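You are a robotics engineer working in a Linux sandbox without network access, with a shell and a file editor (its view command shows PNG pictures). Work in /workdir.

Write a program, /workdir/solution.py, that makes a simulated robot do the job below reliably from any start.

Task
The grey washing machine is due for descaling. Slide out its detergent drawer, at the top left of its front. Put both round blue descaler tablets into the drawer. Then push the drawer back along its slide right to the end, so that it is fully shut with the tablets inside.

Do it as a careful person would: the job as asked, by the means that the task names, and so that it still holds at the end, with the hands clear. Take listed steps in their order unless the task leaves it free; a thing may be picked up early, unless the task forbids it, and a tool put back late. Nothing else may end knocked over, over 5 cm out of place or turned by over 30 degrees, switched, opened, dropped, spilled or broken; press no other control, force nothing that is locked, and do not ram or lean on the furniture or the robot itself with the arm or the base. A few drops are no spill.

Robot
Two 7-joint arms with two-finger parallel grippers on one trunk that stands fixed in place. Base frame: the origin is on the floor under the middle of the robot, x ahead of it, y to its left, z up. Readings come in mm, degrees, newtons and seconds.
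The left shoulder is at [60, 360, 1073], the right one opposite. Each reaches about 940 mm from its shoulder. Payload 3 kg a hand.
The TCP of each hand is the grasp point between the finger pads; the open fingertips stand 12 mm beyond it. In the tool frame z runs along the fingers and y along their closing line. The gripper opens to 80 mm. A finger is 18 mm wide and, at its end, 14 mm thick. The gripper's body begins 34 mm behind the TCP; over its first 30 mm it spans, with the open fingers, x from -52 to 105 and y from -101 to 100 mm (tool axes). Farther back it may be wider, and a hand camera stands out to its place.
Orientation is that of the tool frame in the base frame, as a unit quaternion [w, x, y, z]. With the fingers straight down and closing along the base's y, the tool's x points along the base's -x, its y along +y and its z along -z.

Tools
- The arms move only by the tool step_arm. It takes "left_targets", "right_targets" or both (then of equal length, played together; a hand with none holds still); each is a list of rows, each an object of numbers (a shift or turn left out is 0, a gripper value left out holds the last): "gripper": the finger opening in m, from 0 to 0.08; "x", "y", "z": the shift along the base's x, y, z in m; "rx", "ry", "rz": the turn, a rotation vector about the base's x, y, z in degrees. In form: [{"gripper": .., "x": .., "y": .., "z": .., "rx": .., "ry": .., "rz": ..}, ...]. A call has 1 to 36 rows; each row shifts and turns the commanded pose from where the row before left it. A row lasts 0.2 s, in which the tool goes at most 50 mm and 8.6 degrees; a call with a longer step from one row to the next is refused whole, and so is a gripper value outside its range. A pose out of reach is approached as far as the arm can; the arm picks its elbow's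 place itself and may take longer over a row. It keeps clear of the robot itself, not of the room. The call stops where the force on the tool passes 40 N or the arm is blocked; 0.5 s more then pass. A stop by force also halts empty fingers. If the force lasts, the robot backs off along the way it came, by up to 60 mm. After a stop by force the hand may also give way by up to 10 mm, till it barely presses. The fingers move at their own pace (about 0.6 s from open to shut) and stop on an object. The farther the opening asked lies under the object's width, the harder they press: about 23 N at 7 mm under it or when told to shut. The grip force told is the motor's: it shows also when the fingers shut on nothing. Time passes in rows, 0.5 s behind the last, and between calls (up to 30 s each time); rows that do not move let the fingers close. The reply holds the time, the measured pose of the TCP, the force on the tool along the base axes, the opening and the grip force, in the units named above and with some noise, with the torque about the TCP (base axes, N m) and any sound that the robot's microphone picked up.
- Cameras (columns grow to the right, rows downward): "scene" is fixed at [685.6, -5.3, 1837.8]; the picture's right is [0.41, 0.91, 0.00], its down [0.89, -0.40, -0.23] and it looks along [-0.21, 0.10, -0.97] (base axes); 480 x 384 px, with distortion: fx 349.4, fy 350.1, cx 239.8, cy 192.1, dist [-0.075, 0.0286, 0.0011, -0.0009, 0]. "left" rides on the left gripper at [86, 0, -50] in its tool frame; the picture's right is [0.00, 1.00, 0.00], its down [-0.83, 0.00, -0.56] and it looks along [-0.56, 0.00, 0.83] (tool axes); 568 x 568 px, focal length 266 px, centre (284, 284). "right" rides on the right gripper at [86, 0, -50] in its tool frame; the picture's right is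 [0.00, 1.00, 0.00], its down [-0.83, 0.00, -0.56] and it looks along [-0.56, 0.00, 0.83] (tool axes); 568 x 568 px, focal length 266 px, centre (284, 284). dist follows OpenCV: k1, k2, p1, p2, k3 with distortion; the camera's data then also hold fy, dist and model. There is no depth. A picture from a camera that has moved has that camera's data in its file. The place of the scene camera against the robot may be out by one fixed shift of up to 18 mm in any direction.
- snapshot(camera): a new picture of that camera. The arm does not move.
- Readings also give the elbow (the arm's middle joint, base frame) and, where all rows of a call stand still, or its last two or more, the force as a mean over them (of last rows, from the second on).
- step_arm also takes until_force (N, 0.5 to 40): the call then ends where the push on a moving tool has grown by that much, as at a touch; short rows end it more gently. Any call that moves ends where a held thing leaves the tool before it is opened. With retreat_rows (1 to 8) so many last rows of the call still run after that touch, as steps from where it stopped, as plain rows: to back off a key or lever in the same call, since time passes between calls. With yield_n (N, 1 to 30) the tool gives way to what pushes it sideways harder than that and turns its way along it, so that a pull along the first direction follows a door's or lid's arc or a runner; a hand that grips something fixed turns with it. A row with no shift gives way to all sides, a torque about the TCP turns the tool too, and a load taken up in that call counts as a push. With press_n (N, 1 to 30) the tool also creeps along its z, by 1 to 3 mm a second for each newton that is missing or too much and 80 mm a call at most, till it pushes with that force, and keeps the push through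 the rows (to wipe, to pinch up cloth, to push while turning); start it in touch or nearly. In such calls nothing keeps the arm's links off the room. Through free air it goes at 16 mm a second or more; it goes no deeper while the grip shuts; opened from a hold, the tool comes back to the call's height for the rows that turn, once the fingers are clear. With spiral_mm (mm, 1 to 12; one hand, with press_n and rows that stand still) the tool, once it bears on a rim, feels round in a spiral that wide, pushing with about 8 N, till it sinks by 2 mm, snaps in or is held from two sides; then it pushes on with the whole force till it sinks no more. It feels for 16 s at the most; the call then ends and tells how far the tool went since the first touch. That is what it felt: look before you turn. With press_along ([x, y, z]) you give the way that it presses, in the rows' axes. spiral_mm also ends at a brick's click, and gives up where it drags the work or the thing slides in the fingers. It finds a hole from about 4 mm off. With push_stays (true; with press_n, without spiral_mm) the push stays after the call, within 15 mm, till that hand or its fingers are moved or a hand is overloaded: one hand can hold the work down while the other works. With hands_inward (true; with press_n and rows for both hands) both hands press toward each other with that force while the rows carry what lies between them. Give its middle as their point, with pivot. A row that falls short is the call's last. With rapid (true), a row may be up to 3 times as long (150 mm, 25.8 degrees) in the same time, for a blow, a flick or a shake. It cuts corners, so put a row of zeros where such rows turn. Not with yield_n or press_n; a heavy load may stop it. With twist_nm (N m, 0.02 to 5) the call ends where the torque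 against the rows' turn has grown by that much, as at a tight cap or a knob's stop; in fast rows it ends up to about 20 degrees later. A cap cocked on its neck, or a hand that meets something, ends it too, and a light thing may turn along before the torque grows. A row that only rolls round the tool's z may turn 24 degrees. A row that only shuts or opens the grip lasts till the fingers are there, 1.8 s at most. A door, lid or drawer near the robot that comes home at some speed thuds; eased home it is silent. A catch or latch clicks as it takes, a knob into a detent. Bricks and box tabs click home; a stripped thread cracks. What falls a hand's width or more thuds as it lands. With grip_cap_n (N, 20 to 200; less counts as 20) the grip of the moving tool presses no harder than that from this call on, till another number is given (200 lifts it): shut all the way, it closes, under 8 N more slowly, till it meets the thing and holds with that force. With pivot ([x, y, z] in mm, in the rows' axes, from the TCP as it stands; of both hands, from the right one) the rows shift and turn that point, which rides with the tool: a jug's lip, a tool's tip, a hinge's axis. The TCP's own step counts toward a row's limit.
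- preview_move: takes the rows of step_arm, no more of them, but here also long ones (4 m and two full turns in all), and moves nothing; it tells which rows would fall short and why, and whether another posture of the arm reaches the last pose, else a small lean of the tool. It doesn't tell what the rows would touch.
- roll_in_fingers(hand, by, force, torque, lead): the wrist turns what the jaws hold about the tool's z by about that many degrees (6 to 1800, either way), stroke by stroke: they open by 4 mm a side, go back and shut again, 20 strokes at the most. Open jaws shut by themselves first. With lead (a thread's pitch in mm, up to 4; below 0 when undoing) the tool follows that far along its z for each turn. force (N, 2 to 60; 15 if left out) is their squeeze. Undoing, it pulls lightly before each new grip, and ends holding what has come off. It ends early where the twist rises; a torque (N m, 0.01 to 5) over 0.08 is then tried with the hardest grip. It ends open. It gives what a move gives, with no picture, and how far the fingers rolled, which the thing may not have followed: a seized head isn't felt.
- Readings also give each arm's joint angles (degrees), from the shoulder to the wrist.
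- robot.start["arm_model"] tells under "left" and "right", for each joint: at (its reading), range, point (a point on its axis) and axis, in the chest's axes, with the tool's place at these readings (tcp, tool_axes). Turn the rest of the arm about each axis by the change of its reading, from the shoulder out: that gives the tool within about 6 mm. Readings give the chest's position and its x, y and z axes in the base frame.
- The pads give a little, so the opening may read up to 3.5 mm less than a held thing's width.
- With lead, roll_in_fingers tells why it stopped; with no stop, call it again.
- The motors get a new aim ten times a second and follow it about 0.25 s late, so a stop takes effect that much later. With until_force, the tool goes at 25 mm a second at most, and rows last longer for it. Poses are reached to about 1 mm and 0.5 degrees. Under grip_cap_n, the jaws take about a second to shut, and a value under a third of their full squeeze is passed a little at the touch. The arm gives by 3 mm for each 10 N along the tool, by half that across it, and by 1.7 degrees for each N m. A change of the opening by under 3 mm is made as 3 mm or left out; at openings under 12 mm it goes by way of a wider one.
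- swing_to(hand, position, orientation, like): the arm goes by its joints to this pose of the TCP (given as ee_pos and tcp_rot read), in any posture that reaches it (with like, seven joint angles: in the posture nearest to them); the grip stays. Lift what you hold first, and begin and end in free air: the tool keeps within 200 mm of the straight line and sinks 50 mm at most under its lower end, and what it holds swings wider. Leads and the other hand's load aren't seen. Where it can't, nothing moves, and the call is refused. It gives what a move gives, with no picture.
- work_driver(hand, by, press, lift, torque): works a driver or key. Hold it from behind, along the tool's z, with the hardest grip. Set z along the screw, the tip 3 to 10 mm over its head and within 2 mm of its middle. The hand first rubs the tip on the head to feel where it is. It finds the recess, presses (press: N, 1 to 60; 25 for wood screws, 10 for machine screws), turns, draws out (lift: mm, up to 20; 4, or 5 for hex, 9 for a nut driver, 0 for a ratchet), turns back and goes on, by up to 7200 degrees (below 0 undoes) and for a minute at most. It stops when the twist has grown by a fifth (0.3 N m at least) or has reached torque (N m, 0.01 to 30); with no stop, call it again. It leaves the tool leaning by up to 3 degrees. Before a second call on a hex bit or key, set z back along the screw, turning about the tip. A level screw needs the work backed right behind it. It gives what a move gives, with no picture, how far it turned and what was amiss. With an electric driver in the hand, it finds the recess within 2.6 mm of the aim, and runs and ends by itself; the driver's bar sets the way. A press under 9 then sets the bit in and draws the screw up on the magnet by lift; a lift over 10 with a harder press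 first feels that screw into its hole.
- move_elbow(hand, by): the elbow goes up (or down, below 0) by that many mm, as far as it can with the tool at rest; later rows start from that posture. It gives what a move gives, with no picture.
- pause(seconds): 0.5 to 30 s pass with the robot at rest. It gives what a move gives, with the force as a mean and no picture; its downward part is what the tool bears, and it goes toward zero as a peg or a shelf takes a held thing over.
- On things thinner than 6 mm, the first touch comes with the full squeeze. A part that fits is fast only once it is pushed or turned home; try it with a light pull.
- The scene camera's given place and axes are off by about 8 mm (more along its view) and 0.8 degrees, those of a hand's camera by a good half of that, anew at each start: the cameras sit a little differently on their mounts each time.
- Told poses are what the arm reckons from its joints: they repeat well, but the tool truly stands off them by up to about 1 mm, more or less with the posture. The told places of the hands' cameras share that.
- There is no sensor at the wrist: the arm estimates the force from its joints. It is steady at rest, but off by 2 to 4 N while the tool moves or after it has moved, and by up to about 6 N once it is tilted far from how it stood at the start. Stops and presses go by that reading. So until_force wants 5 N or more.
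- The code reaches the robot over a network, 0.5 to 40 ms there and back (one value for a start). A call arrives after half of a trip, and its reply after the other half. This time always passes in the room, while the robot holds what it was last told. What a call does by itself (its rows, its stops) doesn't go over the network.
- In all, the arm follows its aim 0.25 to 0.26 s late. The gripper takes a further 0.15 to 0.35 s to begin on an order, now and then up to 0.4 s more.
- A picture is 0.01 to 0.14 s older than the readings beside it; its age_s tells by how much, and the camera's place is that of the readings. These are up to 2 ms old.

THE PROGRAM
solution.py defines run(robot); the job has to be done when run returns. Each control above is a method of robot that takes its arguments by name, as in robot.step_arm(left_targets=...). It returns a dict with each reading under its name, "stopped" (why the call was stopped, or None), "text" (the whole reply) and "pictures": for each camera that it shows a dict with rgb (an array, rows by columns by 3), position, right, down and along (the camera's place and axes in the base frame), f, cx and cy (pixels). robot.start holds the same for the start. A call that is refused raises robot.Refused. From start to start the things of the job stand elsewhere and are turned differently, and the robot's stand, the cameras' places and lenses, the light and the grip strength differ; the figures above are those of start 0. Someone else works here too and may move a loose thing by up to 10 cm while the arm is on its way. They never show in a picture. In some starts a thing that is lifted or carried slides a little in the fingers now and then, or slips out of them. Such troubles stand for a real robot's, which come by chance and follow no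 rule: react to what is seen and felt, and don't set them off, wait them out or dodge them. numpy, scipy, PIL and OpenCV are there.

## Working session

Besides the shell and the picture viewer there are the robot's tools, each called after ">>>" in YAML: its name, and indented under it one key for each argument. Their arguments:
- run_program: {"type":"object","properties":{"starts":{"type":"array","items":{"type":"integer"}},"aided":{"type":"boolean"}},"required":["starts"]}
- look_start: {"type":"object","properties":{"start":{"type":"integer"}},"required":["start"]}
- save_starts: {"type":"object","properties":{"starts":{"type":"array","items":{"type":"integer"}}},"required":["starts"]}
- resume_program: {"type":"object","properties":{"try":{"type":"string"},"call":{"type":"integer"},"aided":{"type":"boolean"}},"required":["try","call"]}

Start 0 reads:
time_s: 0.0
left_ee_pos: [361.7, 370.4, 1220.3]
left_tcp_rot: [0.0, 0.0, 1.0, 0.0]
left_contact_force: [0.0, 0.0, 0.0]
left_torque: [0.0, 0.0, 0.0]
left_finger_gap: 80.2
left_grip_force: 0.0
left_joint angles: [3.7, -46.4, -3.7, 137.2, -2.7, 89.2, 1.2]
left_elbow: [-111.2, 375.9, 1350.8]
right_ee_pos: [556.3, -60.2, 1247.7]
right_tcp_rot: [0.0, -0.001, 1.0, 0.0]
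right_contact_force: [0.0, 0.0, 0.0]
right_torque: [0.0, 0.0, 0.0]
right_finger_gap: 80.2
right_grip_force: 0.0
right_joint angles: [27.2, 4.3, 4.1, 87.2, -0.3, 88.5, 31.3]
right_elbow: [151.0, -306.1, 1382.0]
chest position: [-0.1, 0.0, 1073.1]
chest axes: [[1.0, -0.0002, 0.0], [0.0002, 1.0, 0.0], [0.0, 0.0, 1.0]]
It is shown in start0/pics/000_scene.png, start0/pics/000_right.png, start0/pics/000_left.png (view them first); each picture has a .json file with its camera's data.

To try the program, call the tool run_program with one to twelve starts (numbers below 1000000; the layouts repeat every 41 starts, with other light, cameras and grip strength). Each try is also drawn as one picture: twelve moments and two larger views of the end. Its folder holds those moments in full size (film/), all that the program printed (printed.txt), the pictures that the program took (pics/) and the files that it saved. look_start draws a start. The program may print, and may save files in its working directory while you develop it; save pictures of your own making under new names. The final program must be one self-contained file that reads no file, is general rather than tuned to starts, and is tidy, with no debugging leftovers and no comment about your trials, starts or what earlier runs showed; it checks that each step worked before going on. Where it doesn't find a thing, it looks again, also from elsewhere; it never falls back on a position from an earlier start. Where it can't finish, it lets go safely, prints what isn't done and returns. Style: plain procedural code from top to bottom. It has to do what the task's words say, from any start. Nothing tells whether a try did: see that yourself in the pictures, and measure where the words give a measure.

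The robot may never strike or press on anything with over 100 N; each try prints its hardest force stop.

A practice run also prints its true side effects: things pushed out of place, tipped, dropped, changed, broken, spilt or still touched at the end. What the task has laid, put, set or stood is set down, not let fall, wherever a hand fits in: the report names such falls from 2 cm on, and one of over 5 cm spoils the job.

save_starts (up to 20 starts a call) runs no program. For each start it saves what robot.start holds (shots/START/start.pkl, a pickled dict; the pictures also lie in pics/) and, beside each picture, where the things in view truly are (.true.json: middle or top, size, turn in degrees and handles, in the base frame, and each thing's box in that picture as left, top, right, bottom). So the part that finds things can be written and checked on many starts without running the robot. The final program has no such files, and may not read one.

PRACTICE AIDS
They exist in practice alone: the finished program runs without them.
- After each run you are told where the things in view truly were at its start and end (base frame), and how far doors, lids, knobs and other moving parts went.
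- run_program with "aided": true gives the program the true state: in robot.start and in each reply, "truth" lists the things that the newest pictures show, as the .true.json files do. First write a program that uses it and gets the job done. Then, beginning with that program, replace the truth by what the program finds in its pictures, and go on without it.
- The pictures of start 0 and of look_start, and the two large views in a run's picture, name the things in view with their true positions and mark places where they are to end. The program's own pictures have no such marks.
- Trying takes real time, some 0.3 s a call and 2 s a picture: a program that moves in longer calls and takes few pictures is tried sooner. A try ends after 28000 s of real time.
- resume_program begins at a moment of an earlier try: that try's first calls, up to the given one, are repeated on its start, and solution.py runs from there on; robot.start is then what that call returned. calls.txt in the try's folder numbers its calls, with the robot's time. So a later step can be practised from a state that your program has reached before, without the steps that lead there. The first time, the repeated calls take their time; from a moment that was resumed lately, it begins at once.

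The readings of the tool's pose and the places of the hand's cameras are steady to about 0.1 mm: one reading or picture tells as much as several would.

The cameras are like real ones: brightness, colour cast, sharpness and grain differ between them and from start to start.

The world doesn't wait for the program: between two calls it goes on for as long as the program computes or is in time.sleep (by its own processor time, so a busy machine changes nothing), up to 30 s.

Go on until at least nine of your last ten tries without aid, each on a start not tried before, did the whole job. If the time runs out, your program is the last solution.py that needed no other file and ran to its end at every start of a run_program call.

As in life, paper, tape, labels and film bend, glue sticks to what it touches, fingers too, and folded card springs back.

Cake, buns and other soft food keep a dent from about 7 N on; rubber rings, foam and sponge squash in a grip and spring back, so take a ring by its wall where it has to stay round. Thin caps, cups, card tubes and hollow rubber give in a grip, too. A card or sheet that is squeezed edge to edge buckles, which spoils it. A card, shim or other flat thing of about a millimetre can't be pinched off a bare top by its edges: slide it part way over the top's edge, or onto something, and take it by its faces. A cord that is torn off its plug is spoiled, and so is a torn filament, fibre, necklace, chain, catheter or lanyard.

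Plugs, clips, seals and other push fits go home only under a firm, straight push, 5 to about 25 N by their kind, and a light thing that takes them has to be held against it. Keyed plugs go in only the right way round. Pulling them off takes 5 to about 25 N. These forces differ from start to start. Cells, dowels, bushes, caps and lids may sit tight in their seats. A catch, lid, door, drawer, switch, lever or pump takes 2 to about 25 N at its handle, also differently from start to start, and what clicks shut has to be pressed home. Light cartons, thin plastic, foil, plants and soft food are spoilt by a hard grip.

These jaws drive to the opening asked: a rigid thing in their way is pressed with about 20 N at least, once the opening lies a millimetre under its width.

```bash
cd /workdir; ls -laR . | head -50; for f in start0/pics/*.json; do echo $f; cat $f; echo; done
```

```text
.:
total 16
drwxr-xr-x  4 agent agent 4096 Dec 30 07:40 .
drwxr-xr-x 22 root  root  4096 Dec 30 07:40 ..
drwxr-xr-x  2 agent agent 4096 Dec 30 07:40 pics
drwxr-xr-x  3 agent agent 4096 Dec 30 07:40 start0

./pics:
total 8
drwxr-xr-x 2 agent agent 4096 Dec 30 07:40 .
drwxr-xr-x 4 agent agent 4096 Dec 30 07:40 ..

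./start0:
total 12
drwxr-xr-x 3 agent agent 4096 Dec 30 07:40 .
drwxr-xr-x 4 agent agent 4096 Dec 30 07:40 ..
drwxr-xr-x 2 agent agent 4096 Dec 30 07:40 pics

./start0/pics:
total 1200
drwxr-xr-x 2 agent agent   4096 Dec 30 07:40 .
drwxr-xr-x 3 agent agent   4096 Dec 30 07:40 ..
-rw-r--r-- 1 agent agent    195 Jan  1  1970 000_left.json
-rw-r--r-- 1 agent agent 438897 Jan  1  1970 000_left.png
-rw-r--r-- 1 agent agent    194 Jan  1  1970 000_right.json
-rw-r--r-- 1 agent agent 437853 Jan  1  1970 000_right.png
-rw-r--r-- 1 agent agent    272 Jan  1  1970 000_scene.json
-rw-r--r-- 1 agent agent 324007 Jan  1  1970 000_scene.png
start0/pics/000_left.json
{"position": [276.5, 370.4, 1270.0], "right": [0.0009, 1.0, -0.0011], "down": [0.8275, -0.0001, 0.5615], "along": [0.5615, -0.0014, -0.8275], "f": 265.8, "cx": 284.0, "cy": 284.0, "age_s": 0.018}
start0/pics/000_right.json
{"position": [469.5, -60.5, 1299.4], "right": [-0.0003, 1.0, -0.0013], "down": [0.8275, 0.0009, 0.5614], "along": [0.5614, -0.001, -0.8275], "f": 265.8, "cx": 284.0, "cy": 284.0, "age_s": 0.027}
start0/pics/000_scene.json
{"position": [685.6, -5.3, 1837.8], "right": [0.4076, 0.9132, 0.0], "down": [0.8878, -0.3962, -0.2342], "along": [-0.2139, 0.0955, -0.9722], "f": 349.4, "cx": 239.8, "cy": 192.1, "fy": 350.1, "dist": [-0.075, 0.0286, 0.0011, -0.0009, 0], "model": "radial", "age_s": 0.044}
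```

View /workdir/start0/pics/000_scene.png

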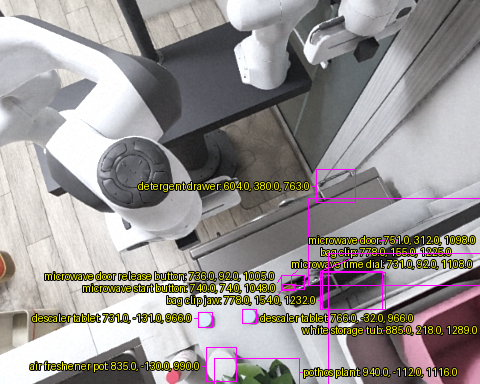

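View /workdir/start0/pics/000_right.png

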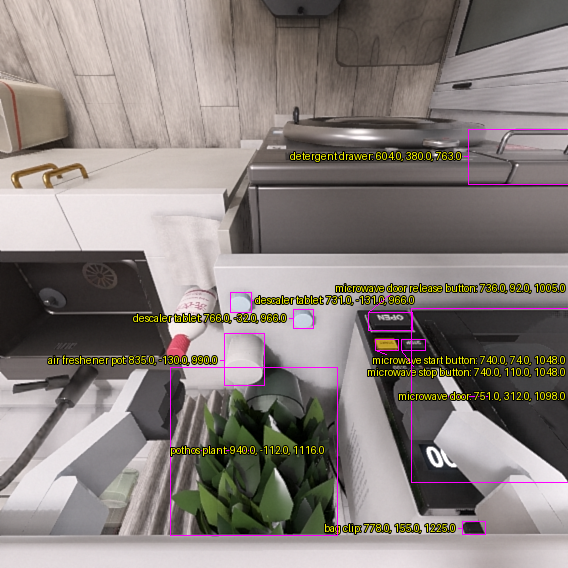

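View /workdir/start0/pics/000_left.png

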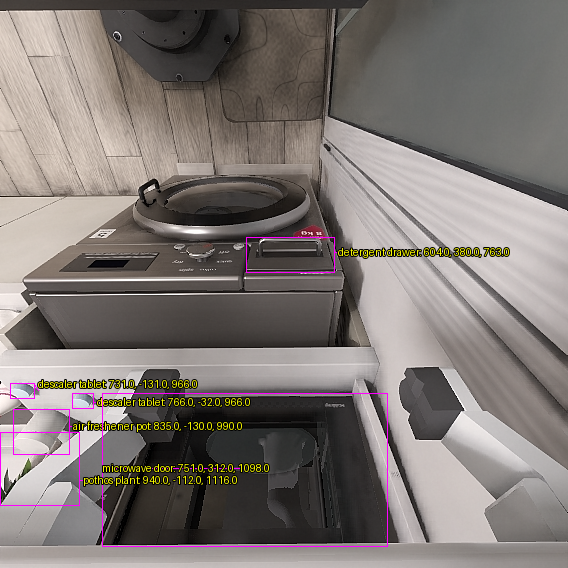

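>>> save_starts:
  starts: [0,1,2,3,4,5,6,7,8,9,10,11,12,13,14,15,16,17,18,19]

```text
shots/0: start.pkl, pics/000_scene.true.json, pics/000_right.true.json, pics/000_left.true.json
shots/1: start.pkl, pics/000_scene.true.json, pics/000_right.true.json, pics/000_left.true.json
shots/2: start.pkl, pics/000_scene.true.json, pics/000_right.true.json, pics/000_left.true.json
shots/3: start.pkl, pics/000_scene.true.json, pics/000_right.true.json, pics/000_left.true.json
shots/4: start.pkl, pics/000_scene.true.json, pics/000_right.true.json, pics/000_left.true.json
shots/5: start.pkl, pics/000_scene.true.json, pics/000_right.true.json, pics/000_left.true.json
shots/6: start.pkl, pics/000_scene.true.json, pics/000_right.true.json, pics/000_left.true.json
shots/7: start.pkl, pics/000_scene.true.json, pics/000_right.true.json, pics/000_left.true.json
shots/8: start.pkl, pics/000_scene.true.json, pics/000_right.true.json, pics/000_left.true.json
shots/9: start.pkl, pics/000_scene.true.json, pics/000_right.true.json, pics/000_left.true.json
shots/10: start.pkl, pics/000_scene.true.json, pics/000_right.true.json, pics/000_left.true.json
shots/11: start.pkl, pics/000_scene.true.json, pics/000_right.true.json, pics/000_left.true.json
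shots/12: start.pkl, pics/000_scene.true.json, pics/000_right.true.json, pics/000_left.true.json
shots/13: start.pkl, pics/000_scene.true.json, pics/000_right.true.json, pics/000_left.true.json
shots/14: start.pkl, pics/000_scene.true.json, pics/000_right.true.json, pics/000_left.true.json
shots/15: start.pkl, pics/000_scene.true.json, pics/000_right.true.json, pics/000_left.true.json
shots/16: start.pkl, pics/000_scene.true.json, pics/000_right.true.json, pics/000_left.true.json
shots/17: start.pkl, pics/000_scene.true.json, pics/000_right.true.json, pics/000_left.true.json
shots/18: start.pkl, pics/000_scene.true.json, pics/000_right.true.json, pics/000_left.true.json
shots/19: start.pkl, pics/000_scene.true.json, pics/000_right.true.json, pics/000_left.true.json
```

>>> look_start:
  start: 1

```text
time_s: 0.0
left_ee_pos: [323.7, 518.5, 1181.8]
left_tcp_rot: [0.0, 0.001, 1.0, 0.0]
left_contact_force: [0.0, 0.0, 0.0]
left_torque: [0.0, 0.0, 0.0]
left_finger_gap: 80.1
left_grip_force: 0.1
left_joint angles: [-26.7, -46.3, -3.1, 142.9, -2.2, 83.4, -28.7]
left_elbow: [-95.1, 286.8, 1351.0]
right_ee_pos: [533.1, -333.6, 1218.2]
right_tcp_rot: [0.0, 0.0, 1.0, 0.0]
right_contact_force: [0.0, 0.0, 0.0]
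right_torque: [0.0, 0.0, 0.0]
right_finger_gap: 80.1
right_grip_force: 0.1
right_joint angles: [1.2, -15.7, 1.7, 114.1, 0.5, 81.6, 2.8]
right_elbow: [54.0, -358.2, 1400.0]
chest position: [-0.1, 0.0, 1072.9]
chest axes: [[1.0, 0.0002, 0.0], [-0.0002, 1.0, 0.0], [0.0, 0.0, 1.0]]
pictures: runs/002_start1/pics/000_scene.png, runs/002_start1/pics/000_right.png, runs/002_start1/pics/000_left.png
```

>>> save_starts:
  starts: [20,21,22,23,24,25,26,27,28,29]

```text
shots/20: start.pkl, pics/000_scene.true.json, pics/000_right.true.json, pics/000_left.true.json
shots/21: start.pkl, pics/000_scene.true.json, pics/000_right.true.json, pics/000_left.true.json
shots/22: start.pkl, pics/000_scene.true.json, pics/000_right.true.json, pics/000_left.true.json
shots/23: start.pkl, pics/000_scene.true.json, pics/000_right.true.json, pics/000_left.true.json
shots/24: start.pkl, pics/000_scene.true.json, pics/000_right.true.json, pics/000_left.true.json
shots/25: start.pkl, pics/000_scene.true.json, pics/000_right.true.json, pics/000_left.true.json
shots/26: start.pkl, pics/000_scene.true.json, pics/000_right.true.json, pics/000_left.true.json
shots/27: start.pkl, pics/000_scene.true.json, pics/000_right.true.json, pics/000_left.true.json
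shots/28: start.pkl, pics/000_scene.true.json, pics/000_right.true.json, pics/000_left.true.json
shots/29: start.pkl, pics/000_scene.true.json, pics/000_right.true.json, pics/000_left.true.json
```

```bash
cd /workdir; ls -R shots/0; cat shots/0/pics/000_left.true.json; echo; cat shots/0/pics/000_right.true.json; echo; python3 -c "
import pickle
d=pickle.load(open('shots/0/start.pkl','rb'))
for k,v in d.items():
    if k=='pictures':
        for c,p in v.items(): print(c,{a:(b if a!='rgb' else b.shape) for a,b in p.items()})
    else: print(k,v)
"; nproc; free -g; python3 -c "import cv2,scipy,numpy;print(cv2.__version__,scipy.__version__,numpy.__version__)"; pip list 2>/dev/null
```

```text
shots/0:
pics
start.pkl

shots/0/pics:
000_left.json
000_left.png
000_left.true.json
000_right.json
000_right.png
000_right.true.json
000_scene.json
000_scene.png
000_scene.true.json
{"time_s": 0.0, "things": [{"name": "detergent drawer", "centre": [604.0, 380.0, 763.0], "handles": [[512.0, 380.0, 778.0]], "moves": "slides", "axis": [-1.0, 0.0, 0.0], "now": 0.0, "shut_open": [0.0, 164.0], "box": [246, 237, 334, 272]}, {"name": "descaler tablet", "centre": [766.0, -32.0, 966.0], "size": [32.0, 32.0, 13.0], "yaw": 114.0, "tilt": 0, "foot_top_z": [960.0, 973.0], "box": [72, 393, 93, 408]}, {"name": "descaler tablet", "centre": [731.0, -131.0, 966.0], "size": [32.0, 32.0, 13.0], "yaw": 135.0, "tilt": 0, "foot_top_z": [960.0, 973.0], "box": [10, 383, 34, 398]}, {"name": "microwave time dial", "centre": [731.0, 92.0, 1108.0], "handles": [[729.0, 92.0, 1108.0]], "moves": "turns", "axis": [1.0, 0.0, 0.0], "pivot": [741.0, 92.0, 1108.0], "now": 0.0, "shut_open": [0.0, 300.0]}, {"name": "microwave start button", "centre": [740.0, 74.0, 1048.0], "handles": [[737.0, 74.0, 1048.0]], "moves": "slides",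 "axis": [1.0, 0.0, 0.0], "now": -0.0, "shut_open": [0.0, 3.0]}, {"name": "bag clip jaw", "centre": [778.0, 154.0, 1232.0], "handles": [[780.0, 110.0, 1233.0]], "moves": "turns", "axis": [-1.0, -0.03, 0.0], "pivot": [776.0, 211.0, 1229.0], "now": -0.0, "shut_open": [0.0, 120.0]}, {"name": "bag clip", "centre": [778.0, 155.0, 1225.0], "size": [120.0, 12.0, 7.0], "yaw": -88.0, "tilt": 0, "foot_top_z": [1222.0, 1229.0]}, {"name": "microwave stop button", "centre": [740.0, 110.0, 1048.0], "handles": [[737.0, 110.0, 1048.0]], "moves": "slides", "axis": [1.0, 0.0, 0.0], "now": -0.0, "shut_open": [0.0, 3.0]}, {"name": "microwave door release button", "centre": [736.0, 92.0, 1005.0], "handles": [[730.0, 92.0, 1005.0]], "moves": "slides", "axis": [1.0, 0.0, 0.0], "now": -0.0, "shut_open": [0.0, 10.0]}, {"name": "air freshener pot", "centre": [835.0, -130.0, 990.0], "size": [64.0, 64.0, 60.0], "yaw": -90.0, "tilt": 0, "foot_top_z": [960.0, 1020.0], "box": [13, 409, 69, 454]}, {"name": "microwave door", "centre": [751.0, 312.0, 1098.0], "handles": [[734.0, 146.0, 1100.0]], "moves": "turns", "axis": [0.0, 0.0, -1.0], "pivot": [749.0, 488.0, 960.0], "now": 0.0, "shut_open": [0.0, 88.0], "box": [102, 393, 387, 546]}, {"name": "white storage tub", "centre": [885.0, 218.0, 1289.0], "size": [285.0, 171.0, 135.0], "yaw": -92.0, "tilt": 0, "foot_top_z": [1222.0, 1357.0]}, {"name": "pothos plant", "centre": [940.0, -112.0, 1116.0], "size": [221.0, 220.0, 311.0], "yaw": -90.0, "tilt": 0, "foot_top_z": [960.0, 1271.0], "box": [0, 432, 79, 505]}]}
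{"time_s": 0.0, "things": [{"name": "detergent drawer", "centre": [604.0, 380.0, 763.0], "handles": [[512.0, 380.0, 778.0]], "moves": "slides", "axis": [-1.0, 0.0, 0.0], "now": 0.0, "shut_open": [0.0, 164.0], "box": [468, 129, 568, 184]}, {"name": "descaler tablet", "centre": [766.0, -32.0, 966.0], "size": [32.0, 32.0, 13.0], "yaw": 114.0, "tilt": 0, "foot_top_z": [960.0, 973.0], "box": [293, 309, 313, 328]}, {"name": "descaler tablet", "centre": [731.0, -131.0, 966.0], "size": [32.0, 32.0, 13.0], "yaw": 135.0, "tilt": 0, "foot_top_z": [960.0, 973.0], "box": [230, 292, 251, 312]}, {"name": "microwave time dial", "centre": [731.0, 92.0, 1108.0], "handles": [[729.0, 92.0, 1108.0]], "moves": "turns", "axis": [1.0, 0.0, 0.0], "pivot": [741.0, 92.0, 1108.0], "now": 0.0, "shut_open": [0.0, 300.0]}, {"name": "microwave start button", "centre": [740.0, 74.0, 1048.0], "handles": [[737.0, 74.0, 1048.0]], "moves": "slides", "axis": [1.0, 0.0, 0.0], "now": -0.0, "shut_open": [0.0, 3.0], "box": [375, 339, 398, 350]}, {"name": "bag clip jaw", "centre": [778.0, 154.0, 1232.0], "handles": [[780.0, 110.0, 1233.0]], "moves": "turns", "axis": [-1.0, -0.03, 0.0], "pivot": [776.0, 211.0, 1229.0], "now": -0.0, "shut_open": [0.0, 120.0]}, {"name": "bag clip", "centre": [778.0, 155.0, 1225.0], "size": [120.0, 12.0, 7.0], "yaw": -88.0, "tilt": 0, "foot_top_z": [1222.0, 1229.0], "box": [462, 521, 485, 534]}, {"name": "microwave stop button", "centre": [740.0, 110.0, 1048.0], "handles": [[737.0, 110.0, 1048.0]], "moves": "slides", "axis": [1.0, 0.0, 0.0], "now": -0.0, "shut_open": [0.0, 3.0], "box": [401, 339, 425, 350]}, {"name": "microwave door release button", "centre": [736.0, 92.0, 1005.0], "handles": [[730.0, 92.0, 1005.0]], "moves": "slides", "axis": [1.0, 0.0, 0.0], "now": -0.0, "shut_open":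 [0.0, 10.0], "box": [368, 312, 412, 330]}, {"name": "air freshener pot", "centre": [835.0, -130.0, 990.0], "size": [64.0, 64.0, 60.0], "yaw": -90.0, "tilt": 0, "foot_top_z": [960.0, 1020.0], "box": [224, 333, 264, 385]}, {"name": "microwave door", "centre": [751.0, 312.0, 1098.0], "handles": [[734.0, 146.0, 1100.0]], "moves": "turns", "axis": [0.0, 0.0, -1.0], "pivot": [749.0, 488.0, 960.0], "now": 0.0, "shut_open": [0.0, 88.0], "box": [411, 308, 568, 482]}, {"name": "white storage tub", "centre": [885.0, 218.0, 1289.0], "size": [285.0, 171.0, 135.0], "yaw": -92.0, "tilt": 0, "foot_top_z": [1222.0, 1357.0]}, {"name": "pothos plant", "centre": [940.0, -112.0, 1116.0], "size": [221.0, 220.0, 311.0], "yaw": -90.0, "tilt": 0, "foot_top_z": [960.0, 1271.0], "box": [170, 367, 337, 535]}]}
stopped None
text time_s: 0.0
left_ee_pos: [361.7, 370.4, 1220.3]
left_tcp_rot: [0.0, 0.0, 1.0, 0.0]
left_contact_force: [0.0, 0.0, 0.0]
left_torque: [0.0, 0.0, 0.0]
left_finger_gap: 80.2
left_grip_force: 0.0
left_joint angles: [3.7, -46.4, -3.7, 137.2, -2.7, 89.2, 1.2]
left_elbow: [-111.2, 375.9, 1350.8]
right_ee_pos: [556.3, -60.2, 1247.7]
right_tcp_rot: [0.0, -0.001, 1.0, 0.0]
right_contact_force: [0.0, 0.0, 0.0]
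right_torque: [0.0, 0.0, 0.0]
right_finger_gap: 80.2
right_grip_force: 0.0
right_joint angles: [27.2, 4.3, 4.1, 87.2, -0.3, 88.5, 31.3]
right_elbow: [151.0, -306.1, 1382.0]
chest position: [-0.1, 0.0, 1073.1]
chest axes: [[1.0, -0.0002, 0.0], [0.0002, 1.0, 0.0], [0.0, 0.0, 1.0]]
time_s 0.0
left_ee_pos [361.7, 370.4, 1220.3]
left_tcp_rot [0.0, 0.0, 1.0, 0.0]
left_contact_force [0.0, 0.0, 0.0]
left_torque [0.0, 0.0, 0.0]
left_finger_gap 80.2
left_grip_force 0.0
left_joint angles [3.7, -46.4, -3.7, 137.2, -2.7, 89.2, 1.2]
left_elbow [-111.2, 375.9, 1350.8]
right_ee_pos [556.3, -60.2, 1247.7]
right_tcp_rot [0.0, -0.001, 1.0, 0.0]
right_contact_force [0.0, 0.0, 0.0]
right_torque [0.0, 0.0, 0.0]
right_finger_gap 80.2
right_grip_force 0.0
right_joint angles [27.2, 4.3, 4.1, 87.2, -0.3, 88.5, 31.3]
right_elbow [151.0, -306.1, 1382.0]
chest position [-0.1, 0.0, 1073.1]
chest axes [[1.0, -0.0002, 0.0], [0.0002, 1.0, 0.0], [0.0, 0.0, 1.0]]
scene {'position': array([ 685.6,   -5.3, 1837.8]), 'right': array([0.4076, 0.9132, 0.    ]), 'down': array([ 0.8878, -0.3962, -0.2342]), 'along': array([-0.2139,  0.0955, -0.9722]), 'f': 349.4, 'cx': 239.8, 'cy': 192.1, 'fy': 350.1, 'dist': array([-0.075 ,  0.0286,  0.0011, -0.0009,  0.    ]), 'model': 'radial', 'age_s': 0.044, 'rgb': (384, 480, 3)}
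right {'position': array([ 469.5,  -60.5, 1299.4]), 'right': array([-3.0e-04,  1.0e+00, -1.3e-03]), 'down': array([0.8275, 0.0009, 0.5614]), 'along': array([ 0.5614, -0.001 , -0.8275]), 'f': 265.8, 'cx': 284.0, 'cy': 284.0, 'age_s': 0.027, 'rgb': (568, 568, 3)}
left {'position': array([ 276.5,  370.4, 1270. ]), 'right': array([ 9.0e-04,  1.0e+00, -1.1e-03]), 'down': array([ 8.275e-01, -1.000e-04,  5.615e-01]), 'along': array([ 0.5615, -0.0014, -0.8275]), 'f': 265.8, 'cx': 284.0, 'cy': 284.0, 'age_s': 0.018, 'rgb': (568, 568, 3)}
arm_model {'left': {'at': [3.69, -46.4, -3.68, 137.18, -2.68, 89.16, 1.19], 'range': [[-164.0, 164.0], [-99.0, 99.0], [-164.0, 164.0], [6.0, 174.0], [-164.0, 164.0], [-33.0, 179.0], [-209.0, 119.0]], 'point': [[60.0, 360.0, 0.0], [60.0, 360.0, 0.0], [-168.4, 374.7, 217.9], [-111.4, 376.4, 277.5], [273.8, 372.2, 354.3], [273.8, 372.2, 354.3], [361.8, 370.4, 247.3]], 'axis': [[0.0, 0.0, -1.0], [0.0644, 0.9979, 0.0], [0.7227, -0.0467, -0.6896], [0.0201, 0.9987, -0.0465], [-0.9997, 0.0208, 0.0146], [0.0208, 0.9998, 0.0003], [0.0, -0.0003, 1.0]], 'slides': [False, False, False, False, False, False, False], 'tcp': [361.8, 370.4, 147.3], 'tool_axes': [[-1.0, 0.0001, 0.0], [0.0001, 1.0, 0.0003], [0.0, 0.0003, -1.0]]}, 'right': {'at': [27.22, 4.28, 4.12, 87.18, -0.3, 88.54, 31.27], 'range': [[-164.0, 164.0], [-99.0, 99.0], [-164.0, 164.0], [6.0, 174.0], [-164.0, 164.0], [-33.0, 179.0], [-209.0, 119.0]], 'point': [[60.0, -360.0, 0.0], [60.0, -360.0, 0.0], [81.0, -349.2, 315.1], [151.2, -306.4, 309.0], [481.1, -106.0, 381.7], [481.1, -106.0, 381.7], [556.3, -60.3, 274.7]], 'axis': [[0.0, 0.0, 1.0], [-0.4574, 0.8892, 0.0], [0.0664, 0.0342, 0.9972], [-0.52, 0.8542, 0.0054], [0.8538, 0.5199, -0.0254], [-0.5201, 0.8541, 0.0001], [0.0, 0.0001, -1.0]], 'slides':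 [False, False, False, False, False, False, False], 'tcp': [556.3, -60.3, 174.7], 'tool_axes': [[-1.0, -0.0012, 0.0], [-0.0012, 1.0, 0.0001], [0.0, 0.0001, -1.0]]}}
2
               total        used        free      shared  buff/cache   available
Mem:               3           0           3           0           0           3
Swap:              0           0           0
4.12.0 1.16.1 2.3.5
```

```bash
cd /workdir; cat > summ.py <<'E'
import json,glob,pickle,sys,os
for s in range(41):
    if not os.path.exists(f'shots/{s}'): continue
    th={}
    tabs=[]
    names=set()
    for c in ['left','right','scene']:
        for t in json.load(open(f'shots/{s}/pics/000_{c}.true.json'))['things']:
            names.add(t['name'])
            if t['name']=='detergent drawer': dr=t
            if t['name']=='descaler tablet' and t['centre'] not in [a['centre'] for a in tabs]: tabs.append(t)
    d=pickle.load(open(f'shots/{s}/start.pkl','rb'))
    print(s,'dr',dr['centre'],dr['handles'],dr['axis'],dr['shut_open'],'tabs',[(t['centre'],t['size']) for t in tabs],'L',d['left_ee_pos'],'R',d['right_ee_pos'], d['chest position'])
    print('    ',sorted(n for n in names if 'microwave' not in n and 'descaler' not in n and 'detergent drawer' not in n))
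E
python3 summ.py
cat > mont.py <<'E'
import sys,cv2,numpy as np
out=sys.argv[1]; n=int(sys.argv[2]); w=int(sys.argv[3]); fs=sys.argv[4:]
ims=[]
for f in fs:
    im=cv2.imread(f); h=int(im.shape[0]*w/im.shape[1]); im=cv2.resize(im,(w,h),interpolation=cv2.INTER_AREA)
    cv2.putText(im,f.replace('/pics','').replace('shots/','').replace('runs/','')[-34:],(3,14),0,0.45,(0,255,255),1); ims.append(im)
H=max(i.shape[0] for i in ims)
ims=[np.pad(i,((0,H-i.shape[0]),(0,0),(0,0))) for i in ims]
while len(ims)%n: ims.append(np.zeros_like(ims[0]))
cv2.imwrite(out,np.vstack([np.hstack(ims[i:i+n]) for i in range(0,len(ims),n)]))
E
mkdir -p v; python3 mont.py v/a.png 4 480 $(for s in 0 1 2 3 4 5 6 7 8 9 10 11; do echo shots/$s/pics/000_left.png; done); python3 mont.py v/b.png 4 480 $(for s in 0 1 2 3 4 5 6 7 8 9 10 11; do echo shots/$s/pics/000_right.png; done); python3 mont.py v/c.png 4 480 $(for s in 0 1 2 3 4 5 6 7 8 9 10 11; do echo shots/$s/pics/000_scene.png; done)
```

```text
0 dr [604.0, 380.0, 763.0] [[512.0, 380.0, 778.0]] [-1.0, 0.0, 0.0] [0.0, 164.0] tabs [([766.0, -32.0, 966.0], [32.0, 32.0, 13.0]), ([731.0, -131.0, 966.0], [32.0, 32.0, 13.0])] L [361.7, 370.4, 1220.3] R [556.3, -60.2, 1247.7] [-0.1, 0.0, 1073.1]
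     ['air freshener pot', 'bag clip', 'bag clip jaw', 'pothos plant', 'white storage tub']
1 dr [766.0, -17.0, 763.0] [[701.0, 48.0, 778.0]] [-0.71, 0.71, 0.0] [0.0, 164.0] tabs [([540.0, -374.0, 966.0], [32.0, 32.0, 13.0]), ([522.0, -481.0, 966.0], [32.0, 32.0, 13.0])] L [323.7, 518.5, 1181.8] R [533.1, -333.6, 1218.2] [-0.1, 0.0, 1072.9]
     ['air freshener pot', 'bag clip', 'bag clip jaw', 'laundry soap bottle', 'pothos plant', 'washroom door', 'washroom door handle', 'white storage tub']
2 dr [604.0, 380.0, 763.0] [[512.0, 380.0, 778.0]] [-1.0, 0.0, 0.0] [0.0, 164.0] tabs [([789.0, -47.0, 966.0], [32.0, 32.0, 13.0]), ([692.0, -98.0, 966.0], [32.0, 32.0, 13.0])] L [421.9, 308.9, 1188.3] R [484.7, 7.7, 1162.0] [-0.1, -0.1, 1073.1]
     ['air freshener pot', 'bag clip', 'bag clip jaw', 'tub lid', 'washing machine programme dial', 'washing machine start button']
3 dr [731.0, -52.0, 763.0] [[666.0, 13.0, 778.0]] [-0.71, 0.71, 0.0] [0.0, 164.0] tabs [([545.0, -378.0, 966.0], [32.0, 32.0, 13.0]), ([509.0, -498.0, 966.0], [32.0, 32.0, 13.0])] L [522.7, 35.6, 1259.0] R [479.5, -376.1, 1193.7] [-0.3, 0.1, 1073.1]
     ['air freshener pot', 'bag clip', 'bag clip jaw', 'dish rag', 'laundry soap bottle', 'pink strainer tub', 'pothos plant', 'white storage tub']
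4 dr [696.0, -17.0, 763.0] [[631.0, 48.0, 778.0]] [-0.71, 0.71, 0.0] [0.0, 164.0] tabs [([508.0, -360.0, 966.0], [32.0, 32.0, 13.0]), ([446.0, -486.0, 966.0], [32.0, 32.0, 13.0])] L [531.8, 100.7, 1191.8] R [408.2, -336.4, 1178.3] [0.1, 0.0, 1073.0]
     ['air freshener pot', 'bag clip', 'bag clip jaw', 'dish rag', 'laundry soap bottle', 'pink strainer tub', 'pothos plant', 'white storage tub']
5 dr [766.0, -17.0, 763.0] [[701.0, 48.0, 778.0]] [-0.71, 0.71, 0.0] [0.0, 164.0] tabs [([605.0, -415.0, 966.0], [32.0, 32.0, 13.0]), ([547.0, -445.0, 966.0], [32.0, 32.0, 13.0])] L [590.7, 82.8, 1241.8] R [468.3, -336.0, 1160.2] [-0.0, -0.1, 1073.1]
     ['air freshener pot', 'bag clip', 'bag clip jaw', 'dish rag', 'laundry soap bottle', 'pothos plant', 'tub lid', 'white storage tub']
6 dr [696.0, -17.0, 763.0] [[631.0, 48.0, 778.0]] [-0.71, 0.71, 0.0] [0.0, 164.0] tabs [([520.0, -436.0, 966.0], [32.0, 32.0, 13.0]), ([404.0, -450.0, 966.0], [32.0, 32.0, 13.0])] L [622.2, 53.8, 1225.6] R [412.4, -337.2, 1253.7] [0.1, -0.0, 1073.1]
     ['air freshener pot', 'bag clip', 'bag clip jaw', 'laundry soap bottle', 'plastic chopping board', 'pothos plant']
7 dr [696.0, -87.0, 763.0] [[631.0, -23.0, 778.0]] [-0.71, 0.71, 0.0] [0.0, 164.0] tabs [([504.0, -398.0, 966.0], [32.0, 32.0, 13.0]), ([455.0, -471.0, 966.0], [32.0, 32.0, 13.0])] L [557.1, 65.0, 1201.8] R [414.7, -313.4, 1182.8] [0.1, -0.1, 1073.0]
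     ['air freshener pot', 'bag clip', 'bag clip jaw', 'pink strainer tub', 'pothos plant', 'tub lid', 'washing machine programme dial', 'white storage tub']
8 dr [908.0, 125.0, 763.0] [[843.0, 190.0, 778.0]] [-0.71, 0.71, 0.0] [0.0, 164.0] tabs [([774.0, -242.0, 966.0], [32.0, 32.0, 13.0]), ([737.0, -294.0, 966.0], [32.0, 32.0, 13.0])] L [591.5, 211.4, 1186.0] R [604.3, -227.3, 1244.8] [0.2, 0.0, 1073.0]
     ['air freshener pot', 'bag clip', 'bag clip jaw', 'dish rag', 'laundry soap bottle', 'pink strainer tub', 'pothos plant', 'white storage tub']
9 dr [731.0, 19.0, 763.0] [[666.0, 83.0, 778.0]] [-0.71, 0.71, 0.0] [0.0, 164.0] tabs [([508.0, -326.0, 966.0], [32.0, 32.0, 13.0]), ([480.0, -433.0, 966.0], [32.0, 32.0, 13.0])] L [474.3, 103.9, 1230.3] R [445.7, -323.4, 1162.2] [-0.2, -0.0, 1073.0]
     ['air freshener pot', 'bag clip', 'bag clip jaw', 'dish rag', 'laundry soap bottle', 'pink strainer tub', 'pothos plant', 'white storage tub']
10 dr [837.0, 125.0, 763.0] [[772.0, 190.0, 778.0]] [-0.71, 0.71, 0.0] [0.0, 164.0] tabs [([683.0, -288.0, 966.0], [32.0, 32.0, 13.0]), ([617.0, -323.0, 966.0], [32.0, 32.0, 13.0])] L [626.5, 251.7, 1222.8] R [504.1, -222.9, 1252.7] [0.1, 0.2, 1072.9]
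     ['air freshener pot', 'bag clip', 'bag clip jaw', 'dish rag', 'laundry soap bottle', 'pothos plant', 'white storage tub']
11 dr [978.0, 195.0, 763.0] [[914.0, 260.0, 778.0]] [-0.71, 0.71, 0.0] [0.0, 164.0] tabs [([769.0, -127.0, 966.0], [32.0, 32.0, 13.0]), ([692.0, -274.0, 966.0], [32.0, 32.0, 13.0])] L [496.6, 229.1, 1174.3] R [468.5, -125.7, 1245.2] [0.1, 0.1, 1073.0]
     []
12 dr [731.0, 19.0, 763.0] [[666.0, 83.0, 778.0]] [-0.71, 0.71, 0.0] [0.0, 164.0] tabs [([525.0, -376.0, 966.0], [32.0, 32.0, 13.0]), ([489.0, -453.0, 966.0], [32.0, 32.0, 13.0])] L [528.3, 166.3, 1154.0] R [494.8, -384.4, 1205.7] [-0.2, 0.0, 1073.1]
     ['air freshener pot', 'bag clip', 'bag clip jaw', 'dish rag', 'laundry soap bottle', 'pothos plant', 'washing machine programme dial', 'white storage tub']
13 dr [696.0, -17.0, 763.0] [[631.0, 48.0, 778.0]] [-0.71, 0.71, 0.0] [0.0, 164.0] tabs [([484.0, -402.0, 966.0], [32.0, 32.0, 13.0]), ([441.0, -497.0, 966.0], [32.0, 32.0, 13.0])] L [558.7, 37.1, 1242.6] R [549.8, -411.7, 1227.3] [-0.2, -0.2, 1073.1]
     ['air freshener pot', 'bag clip', 'bag clip jaw', 'pink strainer tub', 'pothos plant', 'wad of plastic bags', 'white storage tub']
14 dr [837.0, 54.0, 763.0] [[772.0, 119.0, 778.0]] [-0.71, 0.71, 0.0] [0.0, 164.0] tabs [([673.0, -319.0, 966.0], [32.0, 32.0, 13.0]), ([607.0, -406.0, 966.0], [32.0, 32.0, 13.0])] L [609.8, 162.8, 1174.6] R [485.5, -209.2, 1179.5] [0.1, 0.1, 1072.9]
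     ['air freshener pot', 'bag clip', 'bag clip jaw', 'dish rag', 'laundry soap bottle', 'pothos plant', 'washing machine programme dial', 'white storage tub']
15 dr [731.0, -52.0, 763.0] [[666.0, 13.0, 778.0]] [-0.71, 0.71, 0.0] [0.0, 164.0] tabs [([546.0, -362.0, 966.0], [32.0, 32.0, 13.0]), ([494.0, -418.0, 966.0], [32.0, 32.0, 13.0])] L [333.4, 44.2, 1165.1] R [440.9, -372.1, 1158.5] [-0.1, -0.0, 1073.1]
     ['air freshener pot', 'bag clip', 'bag clip jaw', 'dish rag', 'laundry soap bottle', 'pink strainer tub', 'pothos plant', 'white storage tub']
16 dr [837.0, 125.0, 763.0] [[772.0, 190.0, 778.0]] [-0.71, 0.71, 0.0] [0.0, 164.0] tabs [([668.0, -287.0, 966.0], [32.0, 32.0, 13.0]), ([566.0, -310.0, 966.0], [32.0, 32.0, 13.0])] L [536.7, 206.6, 1185.4] R [632.3, -263.7, 1228.1] [0.1, 0.1, 1072.8]
     ['air freshener pot', 'bag clip', 'bag clip jaw', 'dish rag', 'laundry soap bottle', 'pink strainer tub', 'pothos plant', 'white storage tub']
17 dr [731.0, -52.0, 763.0] [[666.0, 13.0, 778.0]] [-0.71, 0.71, 0.0] [0.0, 164.0] tabs [([520.0, -445.0, 966.0], [32.0, 32.0, 13.0]), ([499.0, -516.0, 966.0], [32.0, 32.0, 13.0])] L [549.6, 117.2, 1207.1] R [529.9, -363.6, 1206.2] [-0.1, 0.2, 1073.1]
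     ['air freshener pot', 'bag clip', 'bag clip jaw', 'laundry soap bottle', 'pink strainer tub', 'pothos plant', 'wad of plastic bags', 'white storage tub']
18 dr [696.0, -87.0, 763.0] [[631.0, -23.0, 778.0]] [-0.71, 0.71, 0.0] [0.0, 164.0] tabs [([489.0, -486.0, 966.0], [32.0, 32.0, 13.0]), ([404.0, -518.0, 966.0], [32.0, 32.0, 13.0])] L [538.2, 52.3, 1259.4] R [513.6, -445.9, 1177.8] [-0.0, -0.2, 1073.0]
     ['air freshener pot', 'bag clip', 'bag clip jaw', 'dish rag', 'laundry soap bottle', 'pothos plant', 'white storage tub']
19 dr [766.0, 54.0, 763.0] [[701.0, 119.0, 778.0]] [-0.71, 0.71, 0.0] [0.0, 164.0] tabs [([560.0, -291.0, 966.0], [32.0, 32.0, 13.0]), ([477.0, -370.0, 966.0], [32.0, 32.0, 13.0])] L [491.5, 154.2, 1235.8] R [606.7, -335.8, 1157.8] [-0.1, 0.1, 1073.0]
     ['air freshener pot', 'bag clip', 'bag clip jaw', 'dish rag', 'laundry soap bottle', 'pink strainer tub', 'pothos plant', 'white storage tub']
20 dr [978.0, 125.0, 763.0] [[914.0, 190.0, 778.0]] [-0.71, 0.71, 0.0] [0.0, 164.0] tabs [([788.0, -228.0, 966.0], [32.0, 32.0, 13.0]), ([665.0, -315.0, 966.0], [32.0, 32.0, 13.0])] L [456.4, 237.8, 1193.1] R [609.0, -251.4, 1212.6] [0.1, 0.1, 1073.1]
     ['air freshener pot', 'bag clip', 'bag clip jaw', 'dish rag', 'laundry soap bottle', 'pothos plant']
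21 dr [978.0, 196.0, 763.0] [[914.0, 260.0, 778.0]] [-0.71, 0.71, 0.0] [0.0, 164.0] tabs [([755.0, -164.0, 966.0], [32.0, 32.0, 13.0]), ([769.0, -232.0, 966.0], [32.0, 32.0, 13.0])] L [549.3, 370.5, 1155.0] R [504.6, -185.2, 1182.2] [0.1, -0.0, 1072.9]
     ['air freshener pot', 'dish rag', 'laundry soap bottle', 'washroom door']
22 dr [766.0, -17.0, 763.0] [[701.0, 48.0, 778.0]] [-0.71, 0.71, 0.0] [0.0, 164.0] tabs [([571.0, -357.0, 966.0], [32.0, 32.0, 13.0]), ([483.0, -464.0, 966.0], [32.0, 32.0, 13.0])] L [529.4, 141.8, 1215.5] R [525.4, -331.9, 1229.7] [0.0, 0.1, 1072.8]
     ['air freshener pot', 'bag clip', 'bag clip jaw', 'dish rag', 'laundry soap bottle', 'pink strainer tub', 'pothos plant', 'white storage tub']
23 dr [837.0, 125.0, 763.0] [[772.0, 190.0, 778.0]] [-0.71, 0.71, 0.0] [0.0, 164.0] tabs [([642.0, -219.0, 966.0], [32.0, 32.0, 13.0]), ([566.0, -301.0, 966.0], [32.0, 32.0, 13.0])] L [549.8, 224.4, 1170.2] R [492.7, -173.3, 1202.0] [-0.1, -0.0, 1072.9]
     ['air freshener pot', 'bag clip', 'bag clip jaw', 'dish rag', 'laundry soap bottle', 'pothos plant', 'washing machine programme dial', 'white storage tub']
24 dr [837.0, 125.0, 763.0] [[772.0, 190.0, 778.0]] [-0.71, 0.71, 0.0] [0.0, 164.0] tabs [([665.0, -215.0, 966.0], [32.0, 32.0, 13.0]), ([567.0, -263.0, 966.0], [32.0, 32.0, 13.0])] L [522.4, 265.9, 1203.5] R [637.7, -271.2, 1246.9] [0.1, 0.1, 1073.0]
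     ['air freshener pot', 'bag clip', 'bag clip jaw', 'dish rag', 'laundry soap bottle', 'pink strainer tub', 'pothos plant', 'white storage tub']
25 dr [766.0, -17.0, 763.0] [[701.0, 48.0, 778.0]] [-0.71, 0.71, 0.0] [0.0, 164.0] tabs [([611.0, -417.0, 966.0], [32.0, 32.0, 13.0]), ([473.0, -439.0, 966.0], [32.0, 32.0, 13.0])] L [568.8, 101.1, 1250.2] R [546.0, -437.6, 1257.8] [0.0, -0.0, 1073.0]
     ['air freshener pot', 'bag clip', 'bag clip jaw', 'dish rag', 'laundry soap bottle', 'pink strainer tub', 'pothos plant', 'white storage tub']
26 dr [766.0, -17.0, 763.0] [[701.0, 48.0, 778.0]] [-0.71, 0.71, 0.0] [0.0, 164.0] tabs [([639.0, -387.0, 966.0], [32.0, 32.0, 13.0]), ([487.0, -489.0, 966.0], [32.0, 32.0, 13.0])] L [324.1, 518.5, 1156.4] R [558.4, -389.9, 1243.1] [0.1, 0.1, 1072.9]
     ['air freshener pot', 'bag clip', 'bag clip jaw', 'dish rag', 'laundry soap bottle', 'pothos plant', 'washroom door', 'white storage tub']
27 dr [978.0, 196.0, 763.0] [[914.0, 260.0, 778.0]] [-0.71, 0.71, 0.0] [0.0, 164.0] tabs [([763.0, -221.0, 966.0], [32.0, 32.0, 13.0]), ([718.0, -278.0, 966.0], [32.0, 32.0, 13.0])] L [596.2, 323.4, 1213.2] R [569.9, -141.0, 1195.4] [-0.0, 0.0, 1073.0]
     ['air freshener pot', 'bag clip', 'bag clip jaw', 'dish rag', 'laundry soap bottle', 'pothos plant']
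28 dr [731.0, -52.0, 763.0] [[666.0, 13.0, 778.0]] [-0.71, 0.71, 0.0] [0.0, 164.0] tabs [([528.0, -419.0, 966.0], [32.0, 32.0, 13.0]), ([457.0, -477.0, 966.0], [32.0, 32.0, 13.0])] L [472.9, 108.1, 1182.0] R [423.8, -350.7, 1247.7] [-0.1, 0.1, 1073.2]
     ['air freshener pot', 'bag clip', 'bag clip jaw', 'pink strainer tub', 'pothos plant', 'washroom door', 'white storage tub']
29 dr [766.0, -158.0, 763.0] [[701.0, -93.0, 778.0]] [-0.71, 0.71, 0.0] [0.0, 164.0] tabs [([550.0, -516.0, 966.0], [32.0, 32.0, 13.0]), ([582.0, -593.0, 966.0], [32.0, 32.0, 13.0])] L [334.6, -27.8, 1170.1] R [489.3, -474.1, 1203.1] [-0.1, -0.1, 1072.9]
     ['air freshener pot', 'bag clip', 'bag clip jaw', 'dish rag', 'laundry soap bottle', 'pink strainer tub', 'pothos plant', 'white storage tub']
```

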